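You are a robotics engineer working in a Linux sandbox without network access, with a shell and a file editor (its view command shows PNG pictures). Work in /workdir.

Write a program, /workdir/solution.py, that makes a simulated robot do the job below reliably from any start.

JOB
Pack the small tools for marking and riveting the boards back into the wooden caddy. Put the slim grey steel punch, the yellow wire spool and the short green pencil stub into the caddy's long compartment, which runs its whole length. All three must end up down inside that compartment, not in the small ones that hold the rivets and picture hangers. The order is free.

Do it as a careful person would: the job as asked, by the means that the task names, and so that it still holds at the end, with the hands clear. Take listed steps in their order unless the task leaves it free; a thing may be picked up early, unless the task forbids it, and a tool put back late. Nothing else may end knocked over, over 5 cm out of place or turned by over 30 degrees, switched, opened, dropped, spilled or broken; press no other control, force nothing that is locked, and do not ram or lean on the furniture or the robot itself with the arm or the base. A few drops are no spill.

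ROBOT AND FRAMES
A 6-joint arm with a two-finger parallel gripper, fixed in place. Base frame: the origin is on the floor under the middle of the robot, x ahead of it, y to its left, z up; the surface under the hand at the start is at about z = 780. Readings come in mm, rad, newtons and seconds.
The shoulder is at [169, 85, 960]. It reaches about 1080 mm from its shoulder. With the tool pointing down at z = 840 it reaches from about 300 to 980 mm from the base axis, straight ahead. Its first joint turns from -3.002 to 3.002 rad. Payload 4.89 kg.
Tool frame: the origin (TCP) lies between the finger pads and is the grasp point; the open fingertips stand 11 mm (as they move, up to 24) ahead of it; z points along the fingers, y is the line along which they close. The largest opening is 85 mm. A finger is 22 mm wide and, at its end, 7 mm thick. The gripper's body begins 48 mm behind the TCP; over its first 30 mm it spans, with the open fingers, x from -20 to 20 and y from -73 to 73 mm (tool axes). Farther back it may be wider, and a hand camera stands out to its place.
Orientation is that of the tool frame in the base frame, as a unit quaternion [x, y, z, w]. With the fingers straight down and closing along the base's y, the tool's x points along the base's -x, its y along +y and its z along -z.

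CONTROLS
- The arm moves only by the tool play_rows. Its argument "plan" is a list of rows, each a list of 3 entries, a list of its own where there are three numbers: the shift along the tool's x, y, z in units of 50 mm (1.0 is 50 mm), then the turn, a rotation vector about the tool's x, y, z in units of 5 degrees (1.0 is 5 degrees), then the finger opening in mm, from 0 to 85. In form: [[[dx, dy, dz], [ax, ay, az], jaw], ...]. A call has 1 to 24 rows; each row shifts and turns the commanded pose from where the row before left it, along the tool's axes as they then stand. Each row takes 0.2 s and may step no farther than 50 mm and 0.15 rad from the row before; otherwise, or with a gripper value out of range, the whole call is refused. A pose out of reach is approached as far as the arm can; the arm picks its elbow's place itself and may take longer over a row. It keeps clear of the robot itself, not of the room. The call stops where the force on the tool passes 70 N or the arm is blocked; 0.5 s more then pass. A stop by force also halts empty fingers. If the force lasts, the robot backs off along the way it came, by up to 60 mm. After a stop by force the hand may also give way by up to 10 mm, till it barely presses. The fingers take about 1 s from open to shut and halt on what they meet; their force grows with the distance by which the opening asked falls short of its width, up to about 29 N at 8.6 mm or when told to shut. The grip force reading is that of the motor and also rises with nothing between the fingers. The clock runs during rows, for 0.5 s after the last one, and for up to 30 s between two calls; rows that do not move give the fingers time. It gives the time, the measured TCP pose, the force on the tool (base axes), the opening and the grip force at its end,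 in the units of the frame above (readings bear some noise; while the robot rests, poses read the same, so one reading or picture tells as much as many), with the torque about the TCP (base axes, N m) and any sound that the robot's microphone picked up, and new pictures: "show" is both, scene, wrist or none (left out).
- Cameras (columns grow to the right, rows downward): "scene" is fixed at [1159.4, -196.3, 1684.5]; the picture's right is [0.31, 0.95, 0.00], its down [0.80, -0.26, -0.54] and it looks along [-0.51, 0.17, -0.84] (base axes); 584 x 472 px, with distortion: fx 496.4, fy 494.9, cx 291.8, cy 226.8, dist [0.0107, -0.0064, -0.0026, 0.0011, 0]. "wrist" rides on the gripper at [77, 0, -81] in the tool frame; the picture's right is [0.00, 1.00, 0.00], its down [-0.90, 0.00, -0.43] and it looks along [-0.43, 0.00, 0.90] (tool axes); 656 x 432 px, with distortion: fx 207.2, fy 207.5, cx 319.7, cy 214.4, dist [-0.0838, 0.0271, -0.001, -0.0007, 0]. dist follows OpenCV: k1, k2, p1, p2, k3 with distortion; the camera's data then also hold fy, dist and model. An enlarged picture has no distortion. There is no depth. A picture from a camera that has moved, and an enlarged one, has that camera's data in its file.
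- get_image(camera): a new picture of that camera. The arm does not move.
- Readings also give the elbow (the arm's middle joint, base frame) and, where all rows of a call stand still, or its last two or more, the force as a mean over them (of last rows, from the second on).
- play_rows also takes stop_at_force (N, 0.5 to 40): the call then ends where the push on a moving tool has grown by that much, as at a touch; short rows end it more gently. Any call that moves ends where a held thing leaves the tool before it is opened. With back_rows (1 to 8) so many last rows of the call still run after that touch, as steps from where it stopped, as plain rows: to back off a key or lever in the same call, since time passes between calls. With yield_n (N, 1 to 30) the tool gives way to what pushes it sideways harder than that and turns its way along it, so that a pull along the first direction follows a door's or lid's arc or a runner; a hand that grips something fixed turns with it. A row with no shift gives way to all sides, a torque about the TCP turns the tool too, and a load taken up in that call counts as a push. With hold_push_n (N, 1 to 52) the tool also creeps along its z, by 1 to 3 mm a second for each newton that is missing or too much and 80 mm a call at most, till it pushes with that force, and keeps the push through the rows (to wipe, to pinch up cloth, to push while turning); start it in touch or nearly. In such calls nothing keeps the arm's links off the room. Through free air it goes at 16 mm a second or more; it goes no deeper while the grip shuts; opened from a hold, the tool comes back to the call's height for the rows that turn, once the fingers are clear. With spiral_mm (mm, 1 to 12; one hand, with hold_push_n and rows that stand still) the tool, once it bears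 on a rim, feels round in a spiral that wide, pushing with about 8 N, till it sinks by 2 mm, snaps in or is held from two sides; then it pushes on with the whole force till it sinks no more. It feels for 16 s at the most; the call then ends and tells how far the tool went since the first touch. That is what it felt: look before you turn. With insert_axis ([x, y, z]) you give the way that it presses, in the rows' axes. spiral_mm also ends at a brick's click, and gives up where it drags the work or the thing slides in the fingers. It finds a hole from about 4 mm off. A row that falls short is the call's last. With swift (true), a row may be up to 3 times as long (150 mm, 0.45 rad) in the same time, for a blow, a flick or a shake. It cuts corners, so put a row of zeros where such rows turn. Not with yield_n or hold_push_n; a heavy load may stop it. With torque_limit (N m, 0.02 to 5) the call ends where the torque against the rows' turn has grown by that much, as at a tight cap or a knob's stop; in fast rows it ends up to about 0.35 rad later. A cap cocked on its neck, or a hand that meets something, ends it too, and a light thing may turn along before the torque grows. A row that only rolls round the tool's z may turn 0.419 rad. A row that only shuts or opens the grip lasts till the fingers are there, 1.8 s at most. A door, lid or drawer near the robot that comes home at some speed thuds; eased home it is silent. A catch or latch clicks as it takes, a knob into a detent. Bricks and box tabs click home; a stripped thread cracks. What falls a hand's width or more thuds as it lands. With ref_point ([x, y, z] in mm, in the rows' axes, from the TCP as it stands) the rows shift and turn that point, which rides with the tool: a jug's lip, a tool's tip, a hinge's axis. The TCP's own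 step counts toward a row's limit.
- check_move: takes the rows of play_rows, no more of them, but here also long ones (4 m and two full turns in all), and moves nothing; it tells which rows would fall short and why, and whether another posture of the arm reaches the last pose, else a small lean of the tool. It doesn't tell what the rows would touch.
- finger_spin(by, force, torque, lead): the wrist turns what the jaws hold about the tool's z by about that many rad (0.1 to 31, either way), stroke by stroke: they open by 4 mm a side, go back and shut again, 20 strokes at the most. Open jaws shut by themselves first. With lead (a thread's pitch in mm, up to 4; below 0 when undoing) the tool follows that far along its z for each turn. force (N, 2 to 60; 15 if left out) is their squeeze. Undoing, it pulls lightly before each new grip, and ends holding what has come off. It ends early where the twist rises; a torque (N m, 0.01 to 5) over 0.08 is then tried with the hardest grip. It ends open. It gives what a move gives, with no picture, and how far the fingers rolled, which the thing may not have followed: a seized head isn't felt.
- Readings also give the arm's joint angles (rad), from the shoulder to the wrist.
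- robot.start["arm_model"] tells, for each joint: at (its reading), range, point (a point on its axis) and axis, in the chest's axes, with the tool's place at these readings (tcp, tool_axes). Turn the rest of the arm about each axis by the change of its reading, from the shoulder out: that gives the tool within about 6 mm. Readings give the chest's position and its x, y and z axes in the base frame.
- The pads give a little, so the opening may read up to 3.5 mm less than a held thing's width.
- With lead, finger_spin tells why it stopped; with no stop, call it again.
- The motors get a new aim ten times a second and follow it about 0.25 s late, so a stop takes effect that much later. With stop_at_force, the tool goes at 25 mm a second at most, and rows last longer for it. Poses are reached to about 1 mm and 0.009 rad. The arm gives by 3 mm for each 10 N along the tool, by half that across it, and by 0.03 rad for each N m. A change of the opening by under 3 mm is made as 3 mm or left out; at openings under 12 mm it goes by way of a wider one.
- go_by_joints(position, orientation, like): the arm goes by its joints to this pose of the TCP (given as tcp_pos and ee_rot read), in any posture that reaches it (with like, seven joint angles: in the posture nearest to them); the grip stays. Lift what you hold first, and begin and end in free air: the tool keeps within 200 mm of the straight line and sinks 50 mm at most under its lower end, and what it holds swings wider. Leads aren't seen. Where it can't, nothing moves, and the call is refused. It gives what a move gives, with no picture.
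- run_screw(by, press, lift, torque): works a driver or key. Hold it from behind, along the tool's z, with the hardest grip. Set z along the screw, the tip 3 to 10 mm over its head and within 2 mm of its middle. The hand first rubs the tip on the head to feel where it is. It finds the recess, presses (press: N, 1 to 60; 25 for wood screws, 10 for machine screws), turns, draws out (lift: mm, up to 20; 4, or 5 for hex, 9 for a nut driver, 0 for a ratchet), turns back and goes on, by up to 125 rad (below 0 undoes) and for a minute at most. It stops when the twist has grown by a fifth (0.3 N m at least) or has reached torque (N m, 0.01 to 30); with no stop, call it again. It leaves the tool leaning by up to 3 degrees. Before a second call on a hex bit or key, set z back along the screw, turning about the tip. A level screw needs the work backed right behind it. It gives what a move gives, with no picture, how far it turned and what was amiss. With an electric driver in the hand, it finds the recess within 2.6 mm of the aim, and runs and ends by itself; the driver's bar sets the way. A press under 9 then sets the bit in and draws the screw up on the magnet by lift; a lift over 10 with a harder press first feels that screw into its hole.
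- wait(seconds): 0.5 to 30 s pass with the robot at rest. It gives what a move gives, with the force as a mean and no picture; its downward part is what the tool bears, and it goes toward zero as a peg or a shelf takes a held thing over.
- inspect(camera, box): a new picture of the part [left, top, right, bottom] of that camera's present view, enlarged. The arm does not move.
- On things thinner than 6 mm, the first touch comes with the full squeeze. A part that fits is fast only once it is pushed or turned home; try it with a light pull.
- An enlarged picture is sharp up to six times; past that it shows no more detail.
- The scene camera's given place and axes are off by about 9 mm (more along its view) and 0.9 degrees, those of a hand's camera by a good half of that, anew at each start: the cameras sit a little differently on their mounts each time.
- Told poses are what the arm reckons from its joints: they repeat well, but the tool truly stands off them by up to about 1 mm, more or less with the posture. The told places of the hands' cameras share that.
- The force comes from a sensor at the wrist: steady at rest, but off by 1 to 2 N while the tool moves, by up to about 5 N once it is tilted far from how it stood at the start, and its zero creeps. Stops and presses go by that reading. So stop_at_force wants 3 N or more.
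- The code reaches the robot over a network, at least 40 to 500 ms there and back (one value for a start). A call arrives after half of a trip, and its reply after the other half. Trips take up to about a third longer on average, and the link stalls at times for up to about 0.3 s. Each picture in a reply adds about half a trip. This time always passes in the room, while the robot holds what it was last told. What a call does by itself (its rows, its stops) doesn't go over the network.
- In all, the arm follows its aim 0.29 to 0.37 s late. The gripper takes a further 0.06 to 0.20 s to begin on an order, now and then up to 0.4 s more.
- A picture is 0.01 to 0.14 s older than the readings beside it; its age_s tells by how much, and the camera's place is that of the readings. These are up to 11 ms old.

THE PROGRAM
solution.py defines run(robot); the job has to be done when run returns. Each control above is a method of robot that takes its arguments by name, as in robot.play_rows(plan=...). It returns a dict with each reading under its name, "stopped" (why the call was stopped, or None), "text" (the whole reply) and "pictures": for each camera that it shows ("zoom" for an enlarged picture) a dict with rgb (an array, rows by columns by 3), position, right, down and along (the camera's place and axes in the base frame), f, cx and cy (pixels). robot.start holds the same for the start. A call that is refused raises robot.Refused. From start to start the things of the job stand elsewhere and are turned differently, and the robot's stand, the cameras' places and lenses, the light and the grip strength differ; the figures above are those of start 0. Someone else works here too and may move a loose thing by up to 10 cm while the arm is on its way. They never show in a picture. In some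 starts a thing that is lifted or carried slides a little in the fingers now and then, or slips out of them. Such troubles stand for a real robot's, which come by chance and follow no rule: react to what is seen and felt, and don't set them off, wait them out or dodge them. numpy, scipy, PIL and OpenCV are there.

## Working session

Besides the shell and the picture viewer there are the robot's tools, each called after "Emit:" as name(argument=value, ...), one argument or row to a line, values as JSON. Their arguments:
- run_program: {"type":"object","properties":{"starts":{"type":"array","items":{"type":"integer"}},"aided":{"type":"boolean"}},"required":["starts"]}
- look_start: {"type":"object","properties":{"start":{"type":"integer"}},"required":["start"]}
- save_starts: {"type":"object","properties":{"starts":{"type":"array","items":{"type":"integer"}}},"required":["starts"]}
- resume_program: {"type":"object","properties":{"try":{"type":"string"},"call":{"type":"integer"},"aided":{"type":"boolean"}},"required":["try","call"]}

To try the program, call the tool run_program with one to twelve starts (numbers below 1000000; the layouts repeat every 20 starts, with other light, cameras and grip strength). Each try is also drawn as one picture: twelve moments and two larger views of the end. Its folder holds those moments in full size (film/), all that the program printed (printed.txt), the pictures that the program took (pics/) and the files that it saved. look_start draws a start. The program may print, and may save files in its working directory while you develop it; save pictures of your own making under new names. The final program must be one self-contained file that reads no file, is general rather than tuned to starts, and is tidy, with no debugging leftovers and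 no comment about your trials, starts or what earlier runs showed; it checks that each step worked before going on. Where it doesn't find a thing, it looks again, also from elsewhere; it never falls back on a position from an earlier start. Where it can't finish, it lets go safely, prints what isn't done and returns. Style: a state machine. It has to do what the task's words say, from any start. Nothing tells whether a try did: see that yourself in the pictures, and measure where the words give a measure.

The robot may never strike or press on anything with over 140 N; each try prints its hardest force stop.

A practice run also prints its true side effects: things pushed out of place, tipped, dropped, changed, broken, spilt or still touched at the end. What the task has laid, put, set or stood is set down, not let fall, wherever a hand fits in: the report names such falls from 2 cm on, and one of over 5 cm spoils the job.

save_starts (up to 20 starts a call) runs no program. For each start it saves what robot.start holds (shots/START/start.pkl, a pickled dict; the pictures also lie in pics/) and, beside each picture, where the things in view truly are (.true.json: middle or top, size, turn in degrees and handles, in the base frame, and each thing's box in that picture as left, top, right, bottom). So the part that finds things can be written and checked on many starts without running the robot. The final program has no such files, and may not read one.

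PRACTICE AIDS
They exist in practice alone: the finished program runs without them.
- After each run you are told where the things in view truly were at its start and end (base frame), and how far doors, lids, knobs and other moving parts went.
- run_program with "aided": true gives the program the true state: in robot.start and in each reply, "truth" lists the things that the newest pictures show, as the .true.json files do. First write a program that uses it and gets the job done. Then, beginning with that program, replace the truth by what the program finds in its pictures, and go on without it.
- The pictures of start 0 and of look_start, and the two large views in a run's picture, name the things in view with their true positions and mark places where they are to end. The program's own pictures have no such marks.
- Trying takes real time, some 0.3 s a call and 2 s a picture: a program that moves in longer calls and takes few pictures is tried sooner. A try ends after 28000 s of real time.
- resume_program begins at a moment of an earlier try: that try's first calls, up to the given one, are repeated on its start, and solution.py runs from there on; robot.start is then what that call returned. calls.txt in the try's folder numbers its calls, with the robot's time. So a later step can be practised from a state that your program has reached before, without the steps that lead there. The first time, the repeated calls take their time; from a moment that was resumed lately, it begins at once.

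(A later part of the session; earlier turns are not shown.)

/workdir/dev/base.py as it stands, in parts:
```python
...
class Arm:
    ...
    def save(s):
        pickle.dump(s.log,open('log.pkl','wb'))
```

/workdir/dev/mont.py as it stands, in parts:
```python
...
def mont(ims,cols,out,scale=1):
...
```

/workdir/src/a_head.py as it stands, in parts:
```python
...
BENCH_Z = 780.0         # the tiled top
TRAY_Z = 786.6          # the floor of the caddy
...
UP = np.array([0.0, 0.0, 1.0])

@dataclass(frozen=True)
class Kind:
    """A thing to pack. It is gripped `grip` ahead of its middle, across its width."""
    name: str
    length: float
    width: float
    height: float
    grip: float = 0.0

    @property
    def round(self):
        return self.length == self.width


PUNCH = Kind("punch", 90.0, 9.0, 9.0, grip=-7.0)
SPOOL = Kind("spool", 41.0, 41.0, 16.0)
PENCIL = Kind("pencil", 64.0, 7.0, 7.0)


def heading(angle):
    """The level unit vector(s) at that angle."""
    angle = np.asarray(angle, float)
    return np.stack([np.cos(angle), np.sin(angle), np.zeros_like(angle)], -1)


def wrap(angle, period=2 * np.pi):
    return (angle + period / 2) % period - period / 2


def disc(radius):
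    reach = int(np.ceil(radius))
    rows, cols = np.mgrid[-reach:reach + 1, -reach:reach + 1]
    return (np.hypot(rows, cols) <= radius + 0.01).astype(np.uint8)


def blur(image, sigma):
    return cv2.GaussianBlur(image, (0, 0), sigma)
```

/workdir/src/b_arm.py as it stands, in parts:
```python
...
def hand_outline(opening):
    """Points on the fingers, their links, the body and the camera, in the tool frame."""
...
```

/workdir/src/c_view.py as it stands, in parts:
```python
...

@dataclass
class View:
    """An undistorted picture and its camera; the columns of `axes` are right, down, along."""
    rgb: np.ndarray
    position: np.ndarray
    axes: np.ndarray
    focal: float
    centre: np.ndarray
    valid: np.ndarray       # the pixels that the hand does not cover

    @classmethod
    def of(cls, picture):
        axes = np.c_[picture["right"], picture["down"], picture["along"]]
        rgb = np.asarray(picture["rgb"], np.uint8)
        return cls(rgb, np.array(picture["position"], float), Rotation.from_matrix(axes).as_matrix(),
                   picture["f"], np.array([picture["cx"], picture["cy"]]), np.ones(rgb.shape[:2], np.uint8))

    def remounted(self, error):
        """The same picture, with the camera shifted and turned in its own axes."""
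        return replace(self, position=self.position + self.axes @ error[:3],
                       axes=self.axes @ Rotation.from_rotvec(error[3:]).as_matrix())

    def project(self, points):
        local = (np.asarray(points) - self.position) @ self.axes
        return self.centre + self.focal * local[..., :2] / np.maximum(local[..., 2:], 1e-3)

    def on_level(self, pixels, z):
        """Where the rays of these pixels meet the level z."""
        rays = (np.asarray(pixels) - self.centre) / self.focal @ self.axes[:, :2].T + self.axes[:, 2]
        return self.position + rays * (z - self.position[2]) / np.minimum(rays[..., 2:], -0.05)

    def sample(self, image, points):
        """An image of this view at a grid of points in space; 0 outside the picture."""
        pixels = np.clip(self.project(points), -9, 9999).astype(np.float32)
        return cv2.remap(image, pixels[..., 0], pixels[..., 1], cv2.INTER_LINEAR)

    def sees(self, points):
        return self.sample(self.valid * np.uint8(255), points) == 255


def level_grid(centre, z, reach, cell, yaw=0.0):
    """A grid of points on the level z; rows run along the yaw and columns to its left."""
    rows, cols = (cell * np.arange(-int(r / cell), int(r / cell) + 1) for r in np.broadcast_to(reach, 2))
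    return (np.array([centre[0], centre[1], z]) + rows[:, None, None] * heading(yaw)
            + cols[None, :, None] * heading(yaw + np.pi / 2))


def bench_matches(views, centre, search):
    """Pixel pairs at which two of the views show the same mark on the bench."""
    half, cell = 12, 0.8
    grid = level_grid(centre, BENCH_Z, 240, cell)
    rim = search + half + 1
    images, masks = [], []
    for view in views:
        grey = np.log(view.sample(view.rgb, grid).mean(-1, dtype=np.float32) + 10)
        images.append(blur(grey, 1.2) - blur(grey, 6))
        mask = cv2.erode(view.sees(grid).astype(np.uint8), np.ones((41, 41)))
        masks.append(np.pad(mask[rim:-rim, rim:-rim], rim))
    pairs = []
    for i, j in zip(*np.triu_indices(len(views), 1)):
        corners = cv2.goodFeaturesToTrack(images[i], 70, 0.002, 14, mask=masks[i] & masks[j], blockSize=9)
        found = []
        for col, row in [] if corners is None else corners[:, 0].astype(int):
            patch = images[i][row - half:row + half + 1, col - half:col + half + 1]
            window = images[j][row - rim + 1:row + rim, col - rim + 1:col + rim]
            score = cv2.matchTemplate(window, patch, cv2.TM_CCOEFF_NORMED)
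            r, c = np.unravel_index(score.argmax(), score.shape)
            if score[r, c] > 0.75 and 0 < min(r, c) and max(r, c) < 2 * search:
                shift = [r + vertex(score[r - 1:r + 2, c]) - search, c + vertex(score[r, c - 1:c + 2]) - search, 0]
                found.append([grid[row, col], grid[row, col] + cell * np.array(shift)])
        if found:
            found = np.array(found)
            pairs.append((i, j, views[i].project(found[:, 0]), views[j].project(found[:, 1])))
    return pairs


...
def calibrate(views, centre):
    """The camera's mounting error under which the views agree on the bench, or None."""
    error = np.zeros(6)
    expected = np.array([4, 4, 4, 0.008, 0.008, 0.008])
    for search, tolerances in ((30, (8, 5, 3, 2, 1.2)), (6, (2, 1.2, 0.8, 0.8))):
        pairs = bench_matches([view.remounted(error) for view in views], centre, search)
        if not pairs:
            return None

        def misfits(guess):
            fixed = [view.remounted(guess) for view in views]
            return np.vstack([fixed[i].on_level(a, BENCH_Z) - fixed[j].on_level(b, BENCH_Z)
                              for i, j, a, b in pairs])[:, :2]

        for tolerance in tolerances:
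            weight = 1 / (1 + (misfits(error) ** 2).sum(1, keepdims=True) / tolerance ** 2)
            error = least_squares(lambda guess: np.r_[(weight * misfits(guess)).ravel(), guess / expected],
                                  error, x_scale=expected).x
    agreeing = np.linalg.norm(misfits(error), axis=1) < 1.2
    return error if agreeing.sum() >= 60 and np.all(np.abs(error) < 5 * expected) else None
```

View /tmp/m.png

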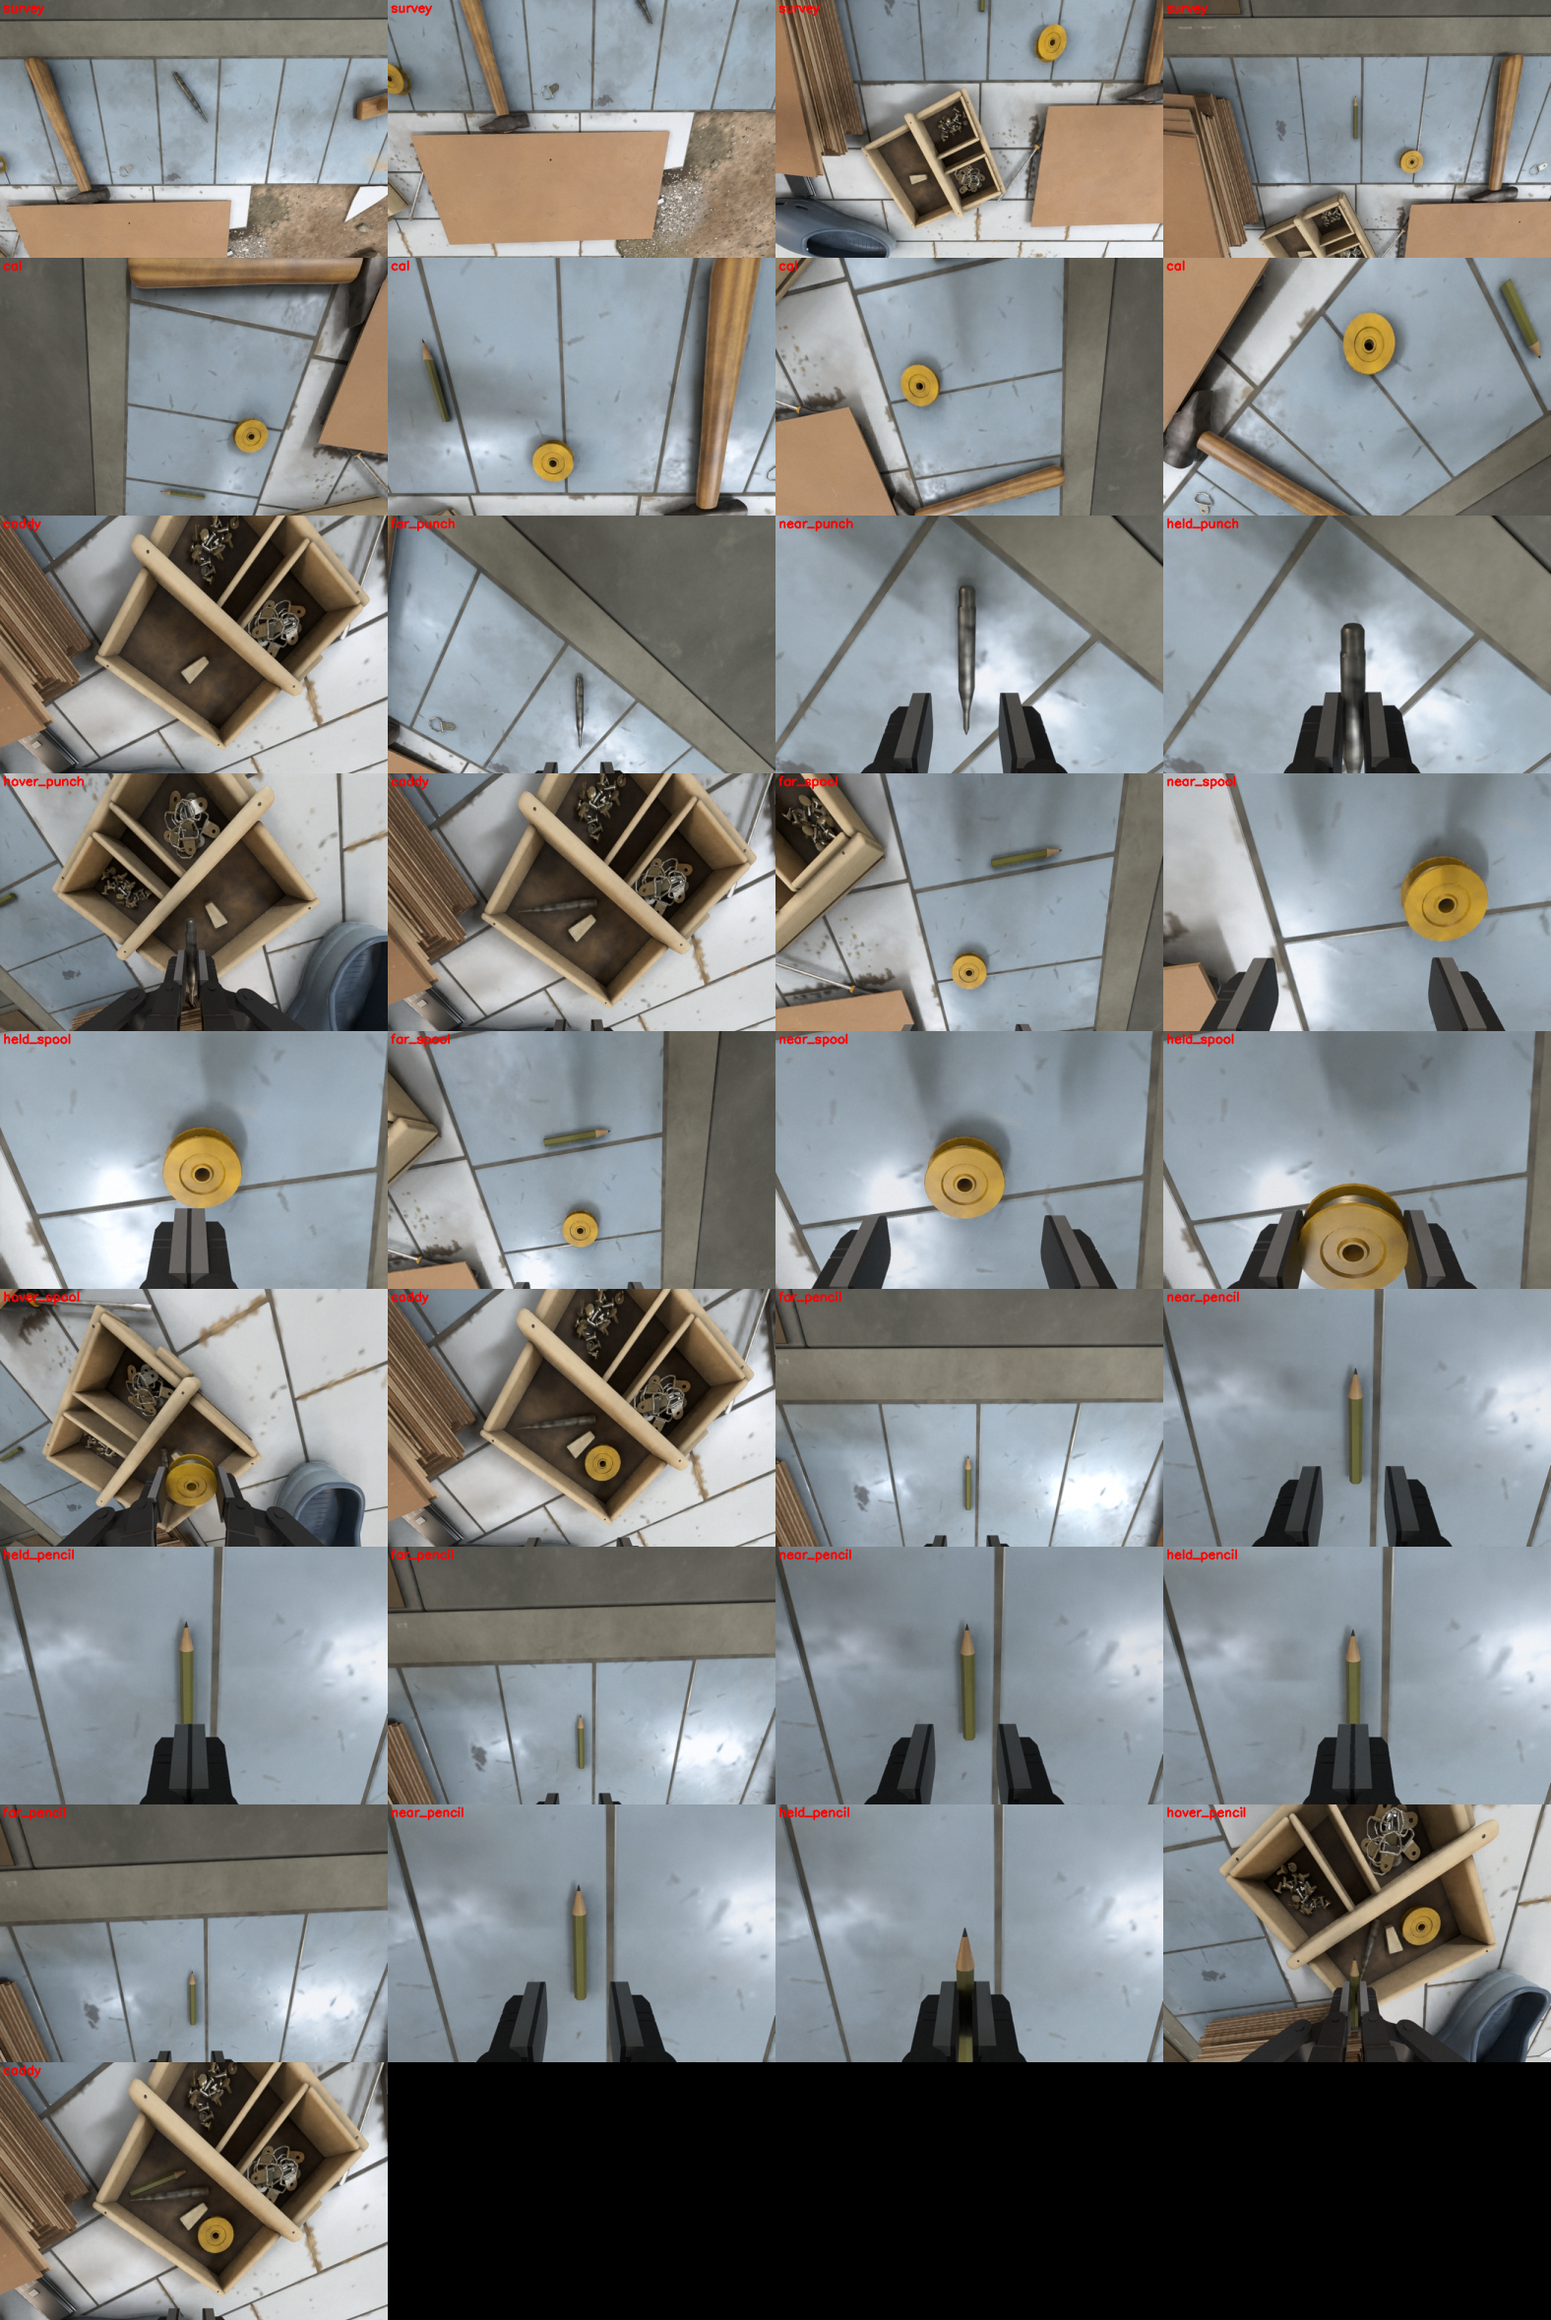

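```bash
cd /workdir && python3 - <<'EOF'
import re
s=open('src/c_view.py').read()
old=s[s.index('@dataclass\nclass View'):s.index('    def remounted')]
new='''@dataclass
class View:
    """An undistorted picture and its camera; the columns of `axes` are right, down, along."""
    tones: np.ndarray       # brightness, warmth and greenness, from the colours' logarithms
    position: np.ndarray
    axes: np.ndarray
    focal: float
    centre: np.ndarray
    valid: np.ndarray       # 255 at the pixels that the hand does not cover

    @classmethod
    def of(cls, picture, covers=()):
        """From a picture of the robot's; `covers` are groups of points that hide parts of it."""
        axes = Rotation.from_matrix(np.c_[picture["right"], picture["down"], picture["along"]])
        logs = np.log(np.asarray(picture["rgb"], np.float32) + 4)
        tones = logs @ np.float32([[1 / 3, 1, -0.5], [1 / 3, 0, 1], [1 / 3, -1, -0.5]])
        view = cls(tones, np.array(picture["position"], float), axes.as_matrix(), picture["f"],
                   np.array([picture["cx"], picture["cy"]]), np.full(logs.shape[:2], 255, np.uint8))
        for points in covers:
            ahead = points[(points - view.position) @ view.axes[:, 2] > 20]
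            cv2.fillConvexPoly(view.valid, cv2.convexHull(view.project(ahead).astype(np.int32)), 0)
        view.valid = cv2.erode(view.valid, disc(0.02 * view.focal))
        return view

'''
s=s.replace(old,new)
s=s.replace("return self.sample(self.valid * np.uint8(255), points) == 255","return self.sample(self.valid, points) == 255")
s=s.replace("grey = np.log(view.sample(view.rgb, grid).mean(-1, dtype=np.float32) + 10)","grey = view.sample(view.tones, grid)[..., 0]")
s=s.replace("expected = np.array([4, 4, 4, 0.008, 0.008, 0.008])","expected = np.array([4, 4, 8, 0.008, 0.008, 0.008])")
s+='''def colour_cast(views):
    """The tones to take off all pictures, so that the bluest large surface reads as BLUE_TILE."""
    tones = np.vstack([blur(view.tones, 2)[view.valid > 0][::7] for view in views])
    bluest = tones[tones[:, 1] < np.percentile(tones[:, 1], 25)]
    return np.float32([0, *(np.median(bluest[:, 1:], axis=0) - BLUE_TILE)])


'''
open('src/c_view.py','w').write(s)
s=open('src/a_head.py').read()
s=s.replace("UP = np","BLUE_TILE = (-0.17, 0.0)    # its warmth and greenness\nUP = np")
open('src/a_head.py','w').write(s)
EOF
cat > dev/lib.py <<'EOF'
import pickle,time,sys,glob,os
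sys.path.insert(0,'/workdir/dev'); from mont import mont
for n in sorted(glob.glob('/workdir/src/[a-e]*_*.py')): exec(compile(open(n).read(),n,'exec'))
RUNS=sorted(glob.glob('/workdir/runs/00[67]_start*'))
NAMES={PUNCH:'nail punch',SPOOL:'wire spool',PENCIL:'pencil stub'}
def covers_of(reading,tag=''):
    R=Rotation.from_quat(reading['ee_rot']); p=np.array(reading['tcp_pos'])
    h=hand_outline(max(reading['gripper_width'],0)); h=h[h[:,2]>-70]
    out=[]
    for side in (-1,1):
        f=h[h[:,1]*side>=0]
        out+= [f[f[:,2]>-19],f[f[:,2]<-12]]
    if tag.startswith(('held','hover')):
        k={'punch':PUNCH,'spool':SPOOL,'pencil':PENCIL}[tag.split('_')[1]]
        out.append(np.array([[x,y,z] for x in (-k.length/2-10,k.length/2+10) for y in (-k.width/2,k.width/2) for z in (24-k.height,24)]))
    return [p+R.apply(o) for o in out]
def load(run):
    L=pickle.load(open(run+'/log.pkl','rb'))
    for l in L: l['raw']=View.of(l['pic'],covers_of(l['reading'],l['tag'])); l['T']={t['name']:t for t in l['truth']}; l['rgb']=np.asarray(l['pic']['rgb'],np.uint8)
    f='/tmp/cal2_'+os.path.basename(run)+'.npy'
    if not os.path.exists(f):
        e=calibrate([l['raw'] for l in L[:8]],(620,0)); np.save(f,e)
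    e=np.load(f); cast=colour_cast([l['raw'] for l in L[:8]])
    for l in L:
        l['v']=l['raw'].remounted(e); l['v'].tones=l['v'].tones-cast
    return L,(e,cast)
EOF
cat > dev/t3.py <<'EOF'
exec(open('/workdir/dev/lib.py').read())
np.set_printoptions(precision=2,suppress=True,linewidth=200)
crops=[]
for r in RUNS:
    L,(e,cast)=load(r)
    out={}
    for l in L:
        v=l['v']
        if l['tag'].startswith(('held','hover')): continue
        for k,n in NAMES.items():
            if n in l['T']:
                t=l['T'][n]; c=np.array(t['centre']); a=np.radians(t['yaw']+(90 if k is PENCIL else 0))
                g=level_grid(c,c[2]+(8 if k.round else 0),(15,2) if not k.round else (13,13),1,a)
                if v.sees(g).all(): out.setdefault(k.name+('' if c[2]<789+3*k.round else '_in'),[]).append(np.median(v.sample(v.tones,g).reshape(-1,3),0))
        for n,c in (('conc',(470,0)),('board',(800,150)),('white',(900,-100))):
            g=level_grid(c,790,10,1)
            if v.sees(g).all(): out.setdefault(n,[]).append(np.median(v.sample(v.tones,g).reshape(-1,3),0))
    print(r[-3:],e[:3],cast[1:],' '.join(f"{k}{np.median(x,0)[1:]}" for k,x in sorted(out.items())))
EOF
python3 dev/t3.py
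```

```text
100 [5.76 0.48 0.44] [0. 0.] board[ 0.43 -0.01] conc[0.09 0.02] pencil[0.46 0.22] pencil_in[0.61 0.26] punch[ 0.04 -0.  ] punch_in[0.1 0. ] spool[1.12 0.33] spool_in[1.04 0.28] white[0.5  0.04]
117 [1.27 0.01 9.32] [-0.02  0.02] board[0.47 0.01] conc[0.1  0.02] pencil[0.44 0.2 ] pencil_in[0.53 0.22] punch[ 0.05 -0.  ] punch_in[0.08 0.  ] spool[1.08 0.3 ] spool_in[1.21 0.34] white[-0.03 -0.01]
101 [ 1.24  1.34 -2.72] [0.02 0.01] board[0.44 0.  ] conc[0.11 0.02] pencil[0.48 0.22] pencil_in[0.42 0.18] punch[0.02 0.  ] punch_in[0.12 0.01] spool[1.1  0.32] spool_in[1.06 0.29] white[-0.05 -0.02]
102 [ 3.2  -5.83 -4.21] [ 0.17 -0.  ] board[0.45 0.  ] conc[0.08 0.02] pencil[0.47 0.21] pencil_in[0.35 0.15] punch[0.06 0.01] punch_in[0.1 0. ] spool[1.04 0.3 ] spool_in[1.11 0.32] white[0.38 0.04]
103 [2.81 3.95 6.17] [0.17 0.02] board[0.45 0.  ] conc[0.08 0.02] pencil[0.42 0.19] pencil_in[0.59 0.23] punch[0.04 0.  ] punch_in[0.13 0.01] spool[1.03 0.29] spool_in[1.1  0.31] white[0.37 0.04]
104 [-1.28  6.85 -6.84] [0.03 0.01] board[0.45 0.  ] conc[0.09 0.02] pencil[0.46 0.21] pencil_in[0.55 0.23] punch[0.05 0.  ] punch_in[0.1  0.01] spool[1.15 0.34] spool_in[1.05 0.28] white[-0.03 -0.01]
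105 [-3.65  4.82 15.48] [0.23 0.03] board[0.5  0.02] conc[0.12 0.02] pencil[0.44 0.2 ] pencil_in[0.32 0.13] punch[0.07 0.01] punch_in[0.09 0.01] spool[1.1  0.32] spool_in[1.12 0.31] white[-0.08 -0.01]
106 [-2.1   3.21  9.5 ] [-0.05  0.02] board[ 0.46 -0.  ] conc[0.1  0.02] pencil[0.48 0.23] pencil_in[0.46 0.19] punch[0.05 0.  ] punch_in[0.11 0.01] spool[1.14 0.33] spool_in[1.09 0.29] white[0.52 0.05]
107 [  0.73   3.05 -10.87] [0.15 0.01] board[0.46 0.  ] conc[0.11 0.02] pencil[0.44 0.2 ] pencil_in[0.62 0.25] punch[0.06 0.  ] punch_in[ 0.09 -0.  ] spool[1.31 0.41] spool_in[1.03 0.28] white[0.54 0.06]
108 [ 5.91  4.71 -0.25] [0.09 0.01] board[ 0.49 -0.01] conc[0.12 0.02] pencil[0.48 0.21] punch[0.07 0.01] punch_in[ 0.1 -0. ] spool[1.29 0.38] spool_in[1.15 0.3 ] white[0.52 0.04]
109 [ 2.69 -2.49  5.  ] [ 0.16 -0.01] board[ 0.49 -0.01] conc[0.08 0.02] pencil[0.47 0.21] pencil_in[0.42 0.16] punch[0.07 0.  ] punch_in[0.12 0.  ] spool[1.17 0.32] spool_in[1.16 0.31] white[0.37 0.03]
```

```bash
cd /workdir && python3 - <<'EOF'
s=open('src/a_head.py').read()
old=s[s.index('@dataclass(frozen=True)'):s.index('def heading')]
new='''@dataclass(frozen=True)
class Kind:
    """A thing to pack. Places along it count from its middle towards its point."""
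    name: str
    length: float
    width: float
    height: float
    shoulder: float = 0.0   # where it begins to taper
    grip: float = 0.0       # where it is gripped

    @property
    def round(self):
        return self.length == self.width

    def contour(self):
        """Points round it as seen from above, and the outward normals there."""
        if self.round:
            normals = heading(np.linspace(0, 2 * np.pi, 36, endpoint=False))
            return normals * self.width / 2, normals
        end, half = self.length / 2, self.width / 2
        along = np.linspace(2 - end, end - 1, 24)
        radius = np.interp(along, [self.shoulder, self.shoulder + 13, end], [half, 2, 0.5])
        points = [(x, side * r, 0) for side in (-1, 1) for x, r in zip(along, radius)]
        points += [(-end, y, 0) for y in np.linspace(-2, 2, 5)]
        return np.array(points), heading(np.repeat([-np.pi / 2, np.pi / 2, np.pi], [24, 24, 5]))


PUNCH = Kind("punch", 90.0, 9.0, 9.0, shoulder=14.0, grip=-7.0)
SPOOL = Kind("spool", 41.0, 41.0, 16.0)
PENCIL = Kind("pencil", 64.0, 7.0, 7.0, shoulder=20.0)


'''
s=s.replace(old,new)
s=s.replace('''def wrap(''','''def spun(vectors, angle):
    """The vectors turned about the vertical."""
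    return np.asarray(vectors, float) @ np.array([heading(angle), heading(angle + np.pi / 2), UP])


def ramp(values, low, high):
    return np.clip((values - low) / (high - low), 0, 1)


def wrap(''')
open('src/a_head.py','w').write(s)
EOF
cat > src/d1_things.py <<'EOF'
# --------------------------------------------------------------------------- finding things

@dataclass
class Sighting:
    """A thing as seen: the point under its middle, its direction, and how well it fits (0 to 1)."""
    kind: Kind
    foot: np.ndarray
    yaw: float
    fit: float = 0.0

    def outline(self):
        return self.foot + spun(self.kind.contour()[0], self.yaw)

    def shift_from(self, other):
        """How far its ends lie from where the other sighting has them."""
        turn = 0 if self.kind.round else abs(wrap(self.yaw - other.yaw, np.pi))
        return np.linalg.norm((self.foot - other.foot)[:2]) + turn * self.kind.length / 2


def likeness(kind, tones):
    """An image that is high on the thing and lower on whatever it may lie on."""
    light, warm, green = np.moveaxis(tones, -1, 0)
    if kind is SPOOL:
        return ramp(warm, 0.3, 1.0) * ramp(green, 0.06, 0.24)
    if kind is PENCIL:
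        return ramp(green, 0.03, 0.2) * ramp(warm - 2 * green, 0.4, 0.2)
    return -light - 1.5 * np.maximum(warm - 0.15, 0) - 2 * np.abs(green)


def fit_edges(view, image, edges, pose, reaches, level_play):
    """Moves a pose (x, y, z, yaw) till its edges lie where the image falls most steeply outwards.

    edges(pose) gives points and outward normals in the posed frame. Returns the pose, and for
    each point the image's drop across the edge (0 if there is none, nan if it is out of sight).
    """
    level, pose = pose[2], np.array(pose, float)
    image = blur(image, 0.8)
    for reach in reaches:
        points, normals = edges(pose)
        offsets = np.arange(-reach - 1, reach + 1.1, 0.25)
        probes = pose[:3] + spun(points[:, None] + offsets[:, None] * normals[:, None], pose[3])
        profile, seen = view.sample(image, probes), view.sees(probes).all(1)
        drops = profile[:, :-8] - profile[:, 8:]
        best, drop = drops.argmax(1), np.maximum(drops.max(1), 0) * seen
        pixels = view.project(probes[np.arange(len(probes)), best + 4])
        weight = np.minimum(drop / 0.2, 1)

        def misfits(guess):
            found = view.on_level(pixels, guess[2] + points[:, 2:])
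            return ((spun(found - guess[:3], -guess[3]) - points) * normals).sum(1)

        start = pose
        pose = least_squares(lambda guess: np.r_[weight * misfits(guess), (guess - start) * [0.05, 0.05, 0, 2],
                                                 (guess[2] - level) / level_play],
                             start, loss="soft_l1", f_scale=0.4, x_scale=[1, 1, 1, 0.02], max_nfev=12).x
    return pose, np.where(seen, drop * (np.abs(misfits(pose)) < 1.0), np.nan)


def fit_thing(view, image, guess, level_play):
    """The sighting that fits the picture best near the guess."""
    kind = guess.kind
    points, normals = kind.contour()
    if kind is PENCIL:
        painted = points[:, 0] < kind.shoulder - 1
        points = np.vstack([points[painted], [(kind.shoulder, y, 0) for y in (-1.5, 0, 1.5)]])
        normals = np.vstack([normals[painted], heading(np.zeros(3))])

    def silhouette(pose):
        camera = spun(view.position - pose[:3], -pose[3])
        towards = ((camera - points) * normals).sum(1)
        if kind.round:
            return points + np.where(towards > 0, 1.0, kind.height)[:, None] * UP, normals
        bulge = kind.width / 2 * (np.hypot(1, towards / camera[2]) - 1)
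        return points + bulge[:, None] * normals + kind.height / 2 * UP, normals

    pose, drop = fit_edges(view, image, silhouette, [*guess.foot, guess.yaw], (5, 3, 1.5, 1), level_play)
    seen = np.isfinite(drop)
    fit = ramp(drop[seen], 0.04, 0.16).sum() / max(seen.sum(), 0.8 * len(seen))
    return Sighting(kind, pose[:3], pose[3], fit)


def peaks(score, floor, spacing, count):
    """The places of the highest local maxima."""
    rows, cols = np.nonzero((score > floor) & (score == cv2.dilate(score, np.ones((spacing, spacing)))))
    order = np.argsort(-score[rows, cols])[:count]
    return list(zip(rows[order], cols[order]))


def bar_score(image, seen, kind):
    """How well a bar like the rod's shaft, lying along the rows, stands out round each cell."""
    strips = cv2.blur(image, (2, 13))
    inner, outer = int(kind.width / 2 - 1.5), int(kind.width / 2 + 2.5)
    sides = np.minimum(*(np.roll(strips, side * inner, 1) - np.roll(strips, side * outer, 1) for side in (-1, 1)))
    parts = np.array([np.roll(sides, shift, 0) for shift in (-19, -6, 6, 19)])
    beyond = np.maximum(np.maximum(np.roll(sides, -42, 0), np.roll(sides, 42, 0)), 0)
    score = (parts.min(0) + parts.mean(0) - beyond) / 2
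    return score * cv2.erode(seen.astype(np.uint8), np.ones((41, 15)), borderValue=0)


def guesses(view, image, kind, centre, reach):
    """Places within reach of the centre, and on its level, where the thing may lie."""
    if kind.round:
        grid = level_grid(centre, centre[2] + kind.height / 2, reach + 20, 2.0)
        score = blur(view.sample(image, grid), 5)
        return [Sighting(kind, np.r_[grid[cell][:2], centre[2]], 0.0) for cell in peaks(score, 0.3, 21, 2)]
    found = []
    for yaw in np.linspace(0, np.pi, 36, endpoint=False):
        grid = level_grid(centre, centre[2] + kind.height / 2, reach + 45, 1.0, yaw)
        score = bar_score(view.sample(image, grid), view.sees(grid), kind)
        found += [(score[cell], grid[cell], yaw) for cell in peaks(score, 0.03, 31, 6)]
    chosen = []
    for _, shaft, yaw in sorted(found, key=lambda entry: -entry[0]):
        if len(chosen) < 4 and all(np.linalg.norm(shaft - other) > 12 for other, _ in chosen):
            chosen.append((shaft, yaw))
    ahead = (kind.length / 2 - kind.shoulder) / 2
    return [Sighting(kind, np.r_[(shaft + ahead * heading(way))[:2], centre[2]], way)
            for shaft, yaw in chosen for way in (yaw, yaw + np.pi)]


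def sightings(view, kind, centre, reach):
    """What looks like the thing within reach of the centre, the best fit first."""
    image = likeness(kind, view.tones)
    fits = [fit_thing(view, image, guess, 0.1) for guess in guesses(view, image, kind, centre, reach)]
    return sorted(fits, key=lambda sighting: -sighting.fit)


EOF
cat > dev/t4.py <<'EOF'
exec(open('/workdir/dev/lib.py').read())
np.set_printoptions(precision=1,suppress=True,linewidth=200)
kind={'punch':PUNCH,'spool':SPOOL,'pencil':PENCIL}[sys.argv[1]]; n=NAMES[kind]
for r in RUNS:
    L,_=load(r); out=[]; t0=time.time()
    for i,l in enumerate(L):
        v=l['v']
        if l['tag'].startswith(('held','hover','cal')) or ('_' in l['tag'] and kind.name not in l['tag']): continue
        c=v.on_level(np.array([328,218.]),BENCH_Z); reach=330 if l['tag']=='survey' else 130
        t=l['T'].get(n)
        if l['tag']=='caddy': c=np.array(l['T']['caddy tool compartment']['top'],float); c[2]=TRAY_Z; reach=70
        S=sightings(v,kind,c,reach)
        good=[s for s in S if t and np.linalg.norm(s.foot[:2]-t['centre'][:2])<(25 if kind is not PENCIL else 20)]
        bad=[s.fit for s in S if not any(s is g for g in good)]
        vis=t and v.sees(np.array(t['centre'],float)[None,None]+np.array([[[0,0,0],[20,20,0],[-20,-20,0],[20,-20,0],[-20,20,0]]])).all()
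        if good:
            s=good[0]; d=spun(s.foot-t['centre'],-s.yaw)
            o=f"{s.fit:.2f}({d[0]:.0f},{d[1]:.0f},{np.degrees(wrap(s.yaw-np.radians(t['yaw']))) if kind is PUNCH else 0:.0f})"
        else: o='MISS' if vis else '-'
        out.append(f"{l['tag'][:2]}:{o}/{max(bad,default=0):.2f}")
    print(r[-3:],f"{time.time()-t0:.0f}s",' '.join(out))
EOF
python3 dev/t4.py punch
```

```text
100 10s su:MISS/0.75 su:0.77(-7,-1,-1)/0.60 su:-/0.67 su:-/0.76 ca:-/0.73 fa:0.78(-5,-1,0)/0.74 ne:0.91(-2,-1,-0)/0.62 ca:MISS/0.62 ca:MISS/0.71 ca:MISS/0.66
117 9s su:MISS/0.80 su:0.42(-0,2,-1)/0.55 su:-/0.74 su:-/0.80 ca:-/0.85 fa:0.89(-2,0,1)/0.74 ne:0.90(-3,-0,1)/0.74 ca:MISS/0.80 ca:MISS/0.83 ca:MISS/0.78
101 10s su:MISS/0.77 su:-/0.72 su:-/0.74 su:-/0.76 ca:-/0.58 fa:0.94(-5,-1,0)/0.77 ne:0.96(-1,-0,-0)/0.77 ca:MISS/0.61 ca:MISS/0.63 ca:MISS/0.62
102 9s su:MISS/0.66 su:0.96(-1,-2,0)/0.76 su:-/0.78 su:-/0.72 ca:-/0.68 fa:0.70(9,-2,-1)/0.67 ne:0.71(-18,0,2)/0.49 ca:MISS/0.72 ca:MISS/0.68 ca:MISS/0.75
103 9s su:0.86(0,-1,-0)/0.65 su:0.89(-0,-1,0)/0.79 su:-/0.83 su:-/0.76 ca:-/0.69 fa:0.92(-0,-1,0)/0.64 ne:0.94(-0,-1,-0)/0.76 ca:0.73(0,-3,1)/0.64 ca:MISS/0.68 ca:MISS/0.66
104 9s su:MISS/0.81 su:-/0.64 su:-/0.78 su:-/0.79 ca:-/0.64 fa:0.60(5,-2,1)/0.67 ne:0.67(6,-1,1)/0.59 ca:MISS/0.64 ca:MISS/0.66 ca:MISS/0.61
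105 9s su:MISS/0.83 su:0.89(1,-4,2)/0.56 su:-/0.78 su:-/0.86 ca:-/0.76 fa:0.68(-0,-3,4)/0.56 ne:0.98(-1,-0,0)/0.78 ca:MISS/0.77 ca:MISS/0.74 ca:MISS/0.75
106 9s su:MISS/0.71 su:0.66(2,3,-176)/0.63 su:-/0.66 su:-/0.74 ca:-/0.79 fa:0.71(9,0,1)/0.72 ne:0.80(10,0,0)/0.74 ca:MISS/0.73 ca:MISS/0.60 ca:MISS/0.69
107 9s su:0.70(4,6,-180)/0.79 su:0.66(3,5,177)/0.65 su:-/0.66 su:-/0.79 ca:-/0.66 fa:0.69(-8,-0,173)/0.69 ne:0.78(18,1,176)/0.70 ca:MISS/0.66 ca:MISS/0.68 ca:MISS/0.68
108 9s su:MISS/0.73 su:0.64(0,0,177)/0.59 su:-/0.69 su:-/0.85 ca:-/0.70 fa:0.74(4,1,-177)/0.63 ne:0.83(-5,-1,-0)/0.70 ca:MISS/0.72 ca:MISS/0.71
109 9s su:MISS/0.66 su:0.72(1,2,-2)/0.72 su:-/0.74 su:-/0.83 ca:-/0.68 fa:0.70(1,2,-1)/0.59 ne:0.91(-1,-1,1)/0.72 ca:MISS/0.66 ca:MISS/0.71 ca:MISS/0.67
```

```bash
cd /workdir && cat > dev/t5.py <<'EOF'
exec(open('/workdir/dev/lib.py').read())
ims=[]
for r in RUNS:
    L,_=load(r); row=[]; seen=set()
    for i,l in enumerate(L):
        v=l['v']; t=l['T'].get('nail punch')
        if not t or l['tag'] not in('survey','far_punch','near_punch','caddy'): continue
        key=l['tag']+(str(i) if l['tag']=='survey' else '')
        if l['tag']=='caddy' and (t['centre'][0]<735 or t['centre'][1]>0): continue
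        if key in seen: continue
        g=level_grid(t['centre'],t['centre'][2],(20,62),0.5,np.radians(t['yaw'])-np.pi/2)
        if v.sees(g).mean()<0.5: continue
        seen.add(key)
        row.append(v.sample(l['rgb'],g)[...,::-1])
    row+=[np.zeros_like(row[0])]*(5-len(row)); ims+=row[:5]
mont(ims,5,'/tmp/m.png',1.2)
EOF
python3 dev/t5.py
```

```text
(no output)
```

View /tmp/m.png

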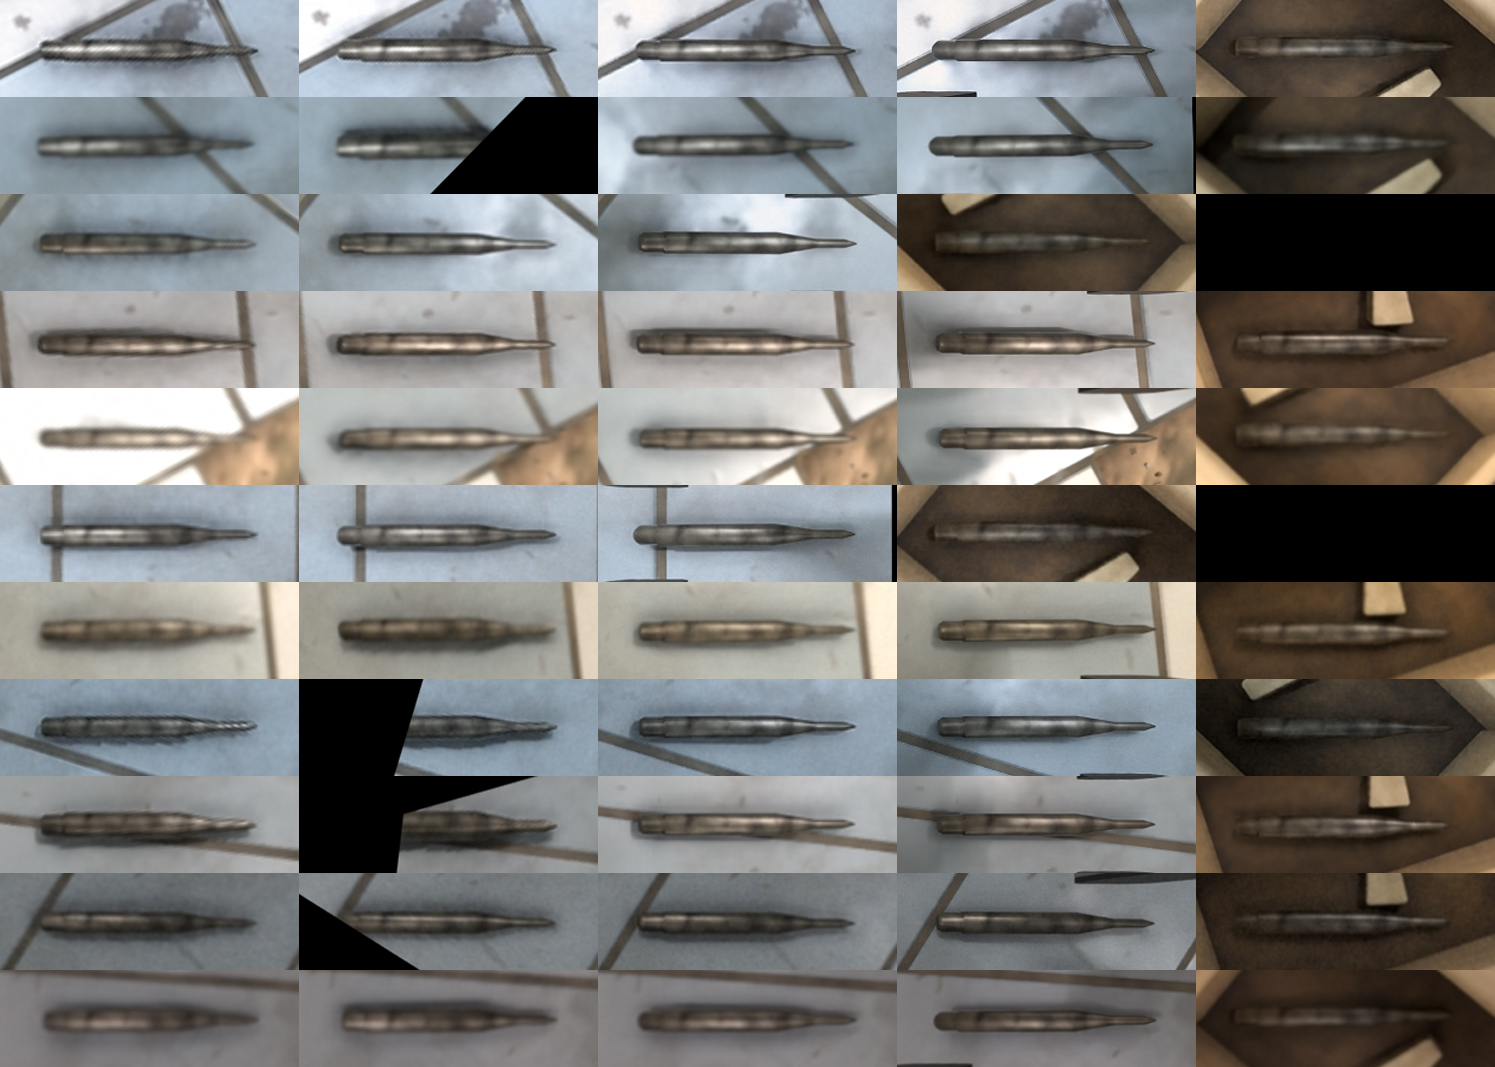

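```bash
cd /workdir && cat > dev/t6.py <<'EOF'
exec(open('/workdir/dev/lib.py').read())
# collect true and false patches of the punch for trying scores
def templ(kind,cell,shine,mu=10,mv=8):
    g=level_grid((0,0),0,(kind.length/2+mu,kind.width/2+mv),cell); u,v=g[...,0],g[...,1]
    r=np.interp(u,[-kind.length/2-.5,-kind.length/2+.5,kind.shoulder,kind.shoulder+13,kind.length/2-3,kind.length/2+1],[-1,kind.width/2,kind.width/2,2,1.8,-1])
    m=np.clip((r-abs(v))/cell+.5,0,1); ridge=m*np.exp(-(v/np.maximum(r,1)/0.5)**2)*np.clip(r/4.5,0,1)
    return blur((m-shine*ridge).astype(np.float32),0.7/cell)
if __name__=='__main__':
  D=[]
  for r in RUNS:
    L,_=load(r)
    for i,l in enumerate(L):
        v=l['v']
        if l['tag'] not in('survey','far_punch','near_punch'): continue
        c=v.on_level(np.array([328,218.]),BENCH_Z); reach=330 if l['tag']=='survey' else 130
        t=l['T'].get('nail punch'); T=templ(PUNCH,1,0.6); cand=[]
        for yaw in np.linspace(0,np.pi,45,endpoint=False):
            g=level_grid(c,784.5,reach+45,1,yaw); im=-v.sample(v.tones[...,0].copy(),g); ok=cv2.erode(v.sees(g).astype(np.uint8),np.ones((81,15)),borderValue=0)
            for flip in (0,1):
                s=cv2.matchTemplate(im,T[::-1] if flip else T,cv2.TM_CCOEFF_NORMED); s=np.pad(s,[(T.shape[0]//2,)*2,(T.shape[1]//2,)*2])*ok
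                cand+=[(s[p],g[p],yaw+np.pi*flip) for p in peaks(s,0.3,21,8)]
        ch=[]
        for s,p,y in sorted(cand,key=lambda e:-e[0]):
            if len(ch)<25 and all(np.linalg.norm(p-q)>20 for _,q,_ in ch): ch.append((s,p,y))
        for s,p,y in ch:
            true=bool(t) and np.linalg.norm(p[:2]-t['centre'][:2])<5 and abs(wrap(y-np.radians(t['yaw'])))<0.1
            near=bool(t) and np.linalg.norm(p[:2]-t['centre'][:2])<45
            if near and not true: continue
            g=level_grid(p,784.5,(70,20),1,y)
            D.append(dict(run=r[-3:],i=i,tag=l['tag'],s=s,true=true,p=p,patch=v.sample(v.tones,g),rgb=v.sample(l['rgb'],g),ok=v.sees(g)))
        d=[x for x in D if x['run']==r[-3:] and x['i']==i]
        print(r[-3:],l['tag'][:3],[(k,round(float(x['s']),2)) for k,x in enumerate(d) if x['true']],round(float(max(x['s'] for x in d if not x['true'])),2),end='; ')
    print()
  pickle.dump(D,open('/tmp/D.pkl','wb'))
EOF
time python3 dev/t6.py
```

```text
100 sur [(6, 0.63)] 0.7; 100 sur [(2, 0.65)] 0.68; 100 sur [] 0.63; 100 sur [] 0.68; 100 far [(2, 0.61)] 0.68; Traceback (most recent call last):
  File "/workdir/dev/t6.py", line 32, in <module>
    print(r[-3:],l['tag'][:3],[(k,round(float(x['s']),2)) for k,x in enumerate(d) if x['true']],round(float(max(x['s'] for x in d if not x['true'])),2),end='; ')
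                                                                                                            ~~~^^^^^^^^^^^^^^^^^^^^^^^^^^^^^^^^^^^^
ValueError: max() iterable argument is empty

real	0m12.832s
user	0m12.111s
sys	0m1.494s
```

```bash
cd /workdir && sed -i "s/max(x\['s'\] for x in d if not x\['true'\])/max([0]+[x['s'] for x in d if not x['true']])/; s/print(r\[-3:\],l\['tag'\]\[:3\],/print(l['tag'][:1],/" dev/t6.py && time python3 dev/t6.py && cat > dev/t7.py <<'EOF'
exec(open('/workdir/dev/lib.py').read())
D=pickle.load(open('/tmp/D.pkl','rb'))
F=sorted([d for d in D if not d['true']],key=lambda d:-d['s'])
mont([d['rgb'][...,::-1].transpose(1,0,2).copy() for d in F[:200:2]],10,'/tmp/m.png',1)
print(len(F),sum(d['true'] for d in D))
EOF
python3 dev/t7.py
```

```text
bash:  2294 Killed                     python3 dev/t6.py

real	7m35.733s
user	1m11.429s
sys	3m9.935s
python3.13: can't open file '/workdir/dev/t7.py': [Errno 2] No such file or directory
```

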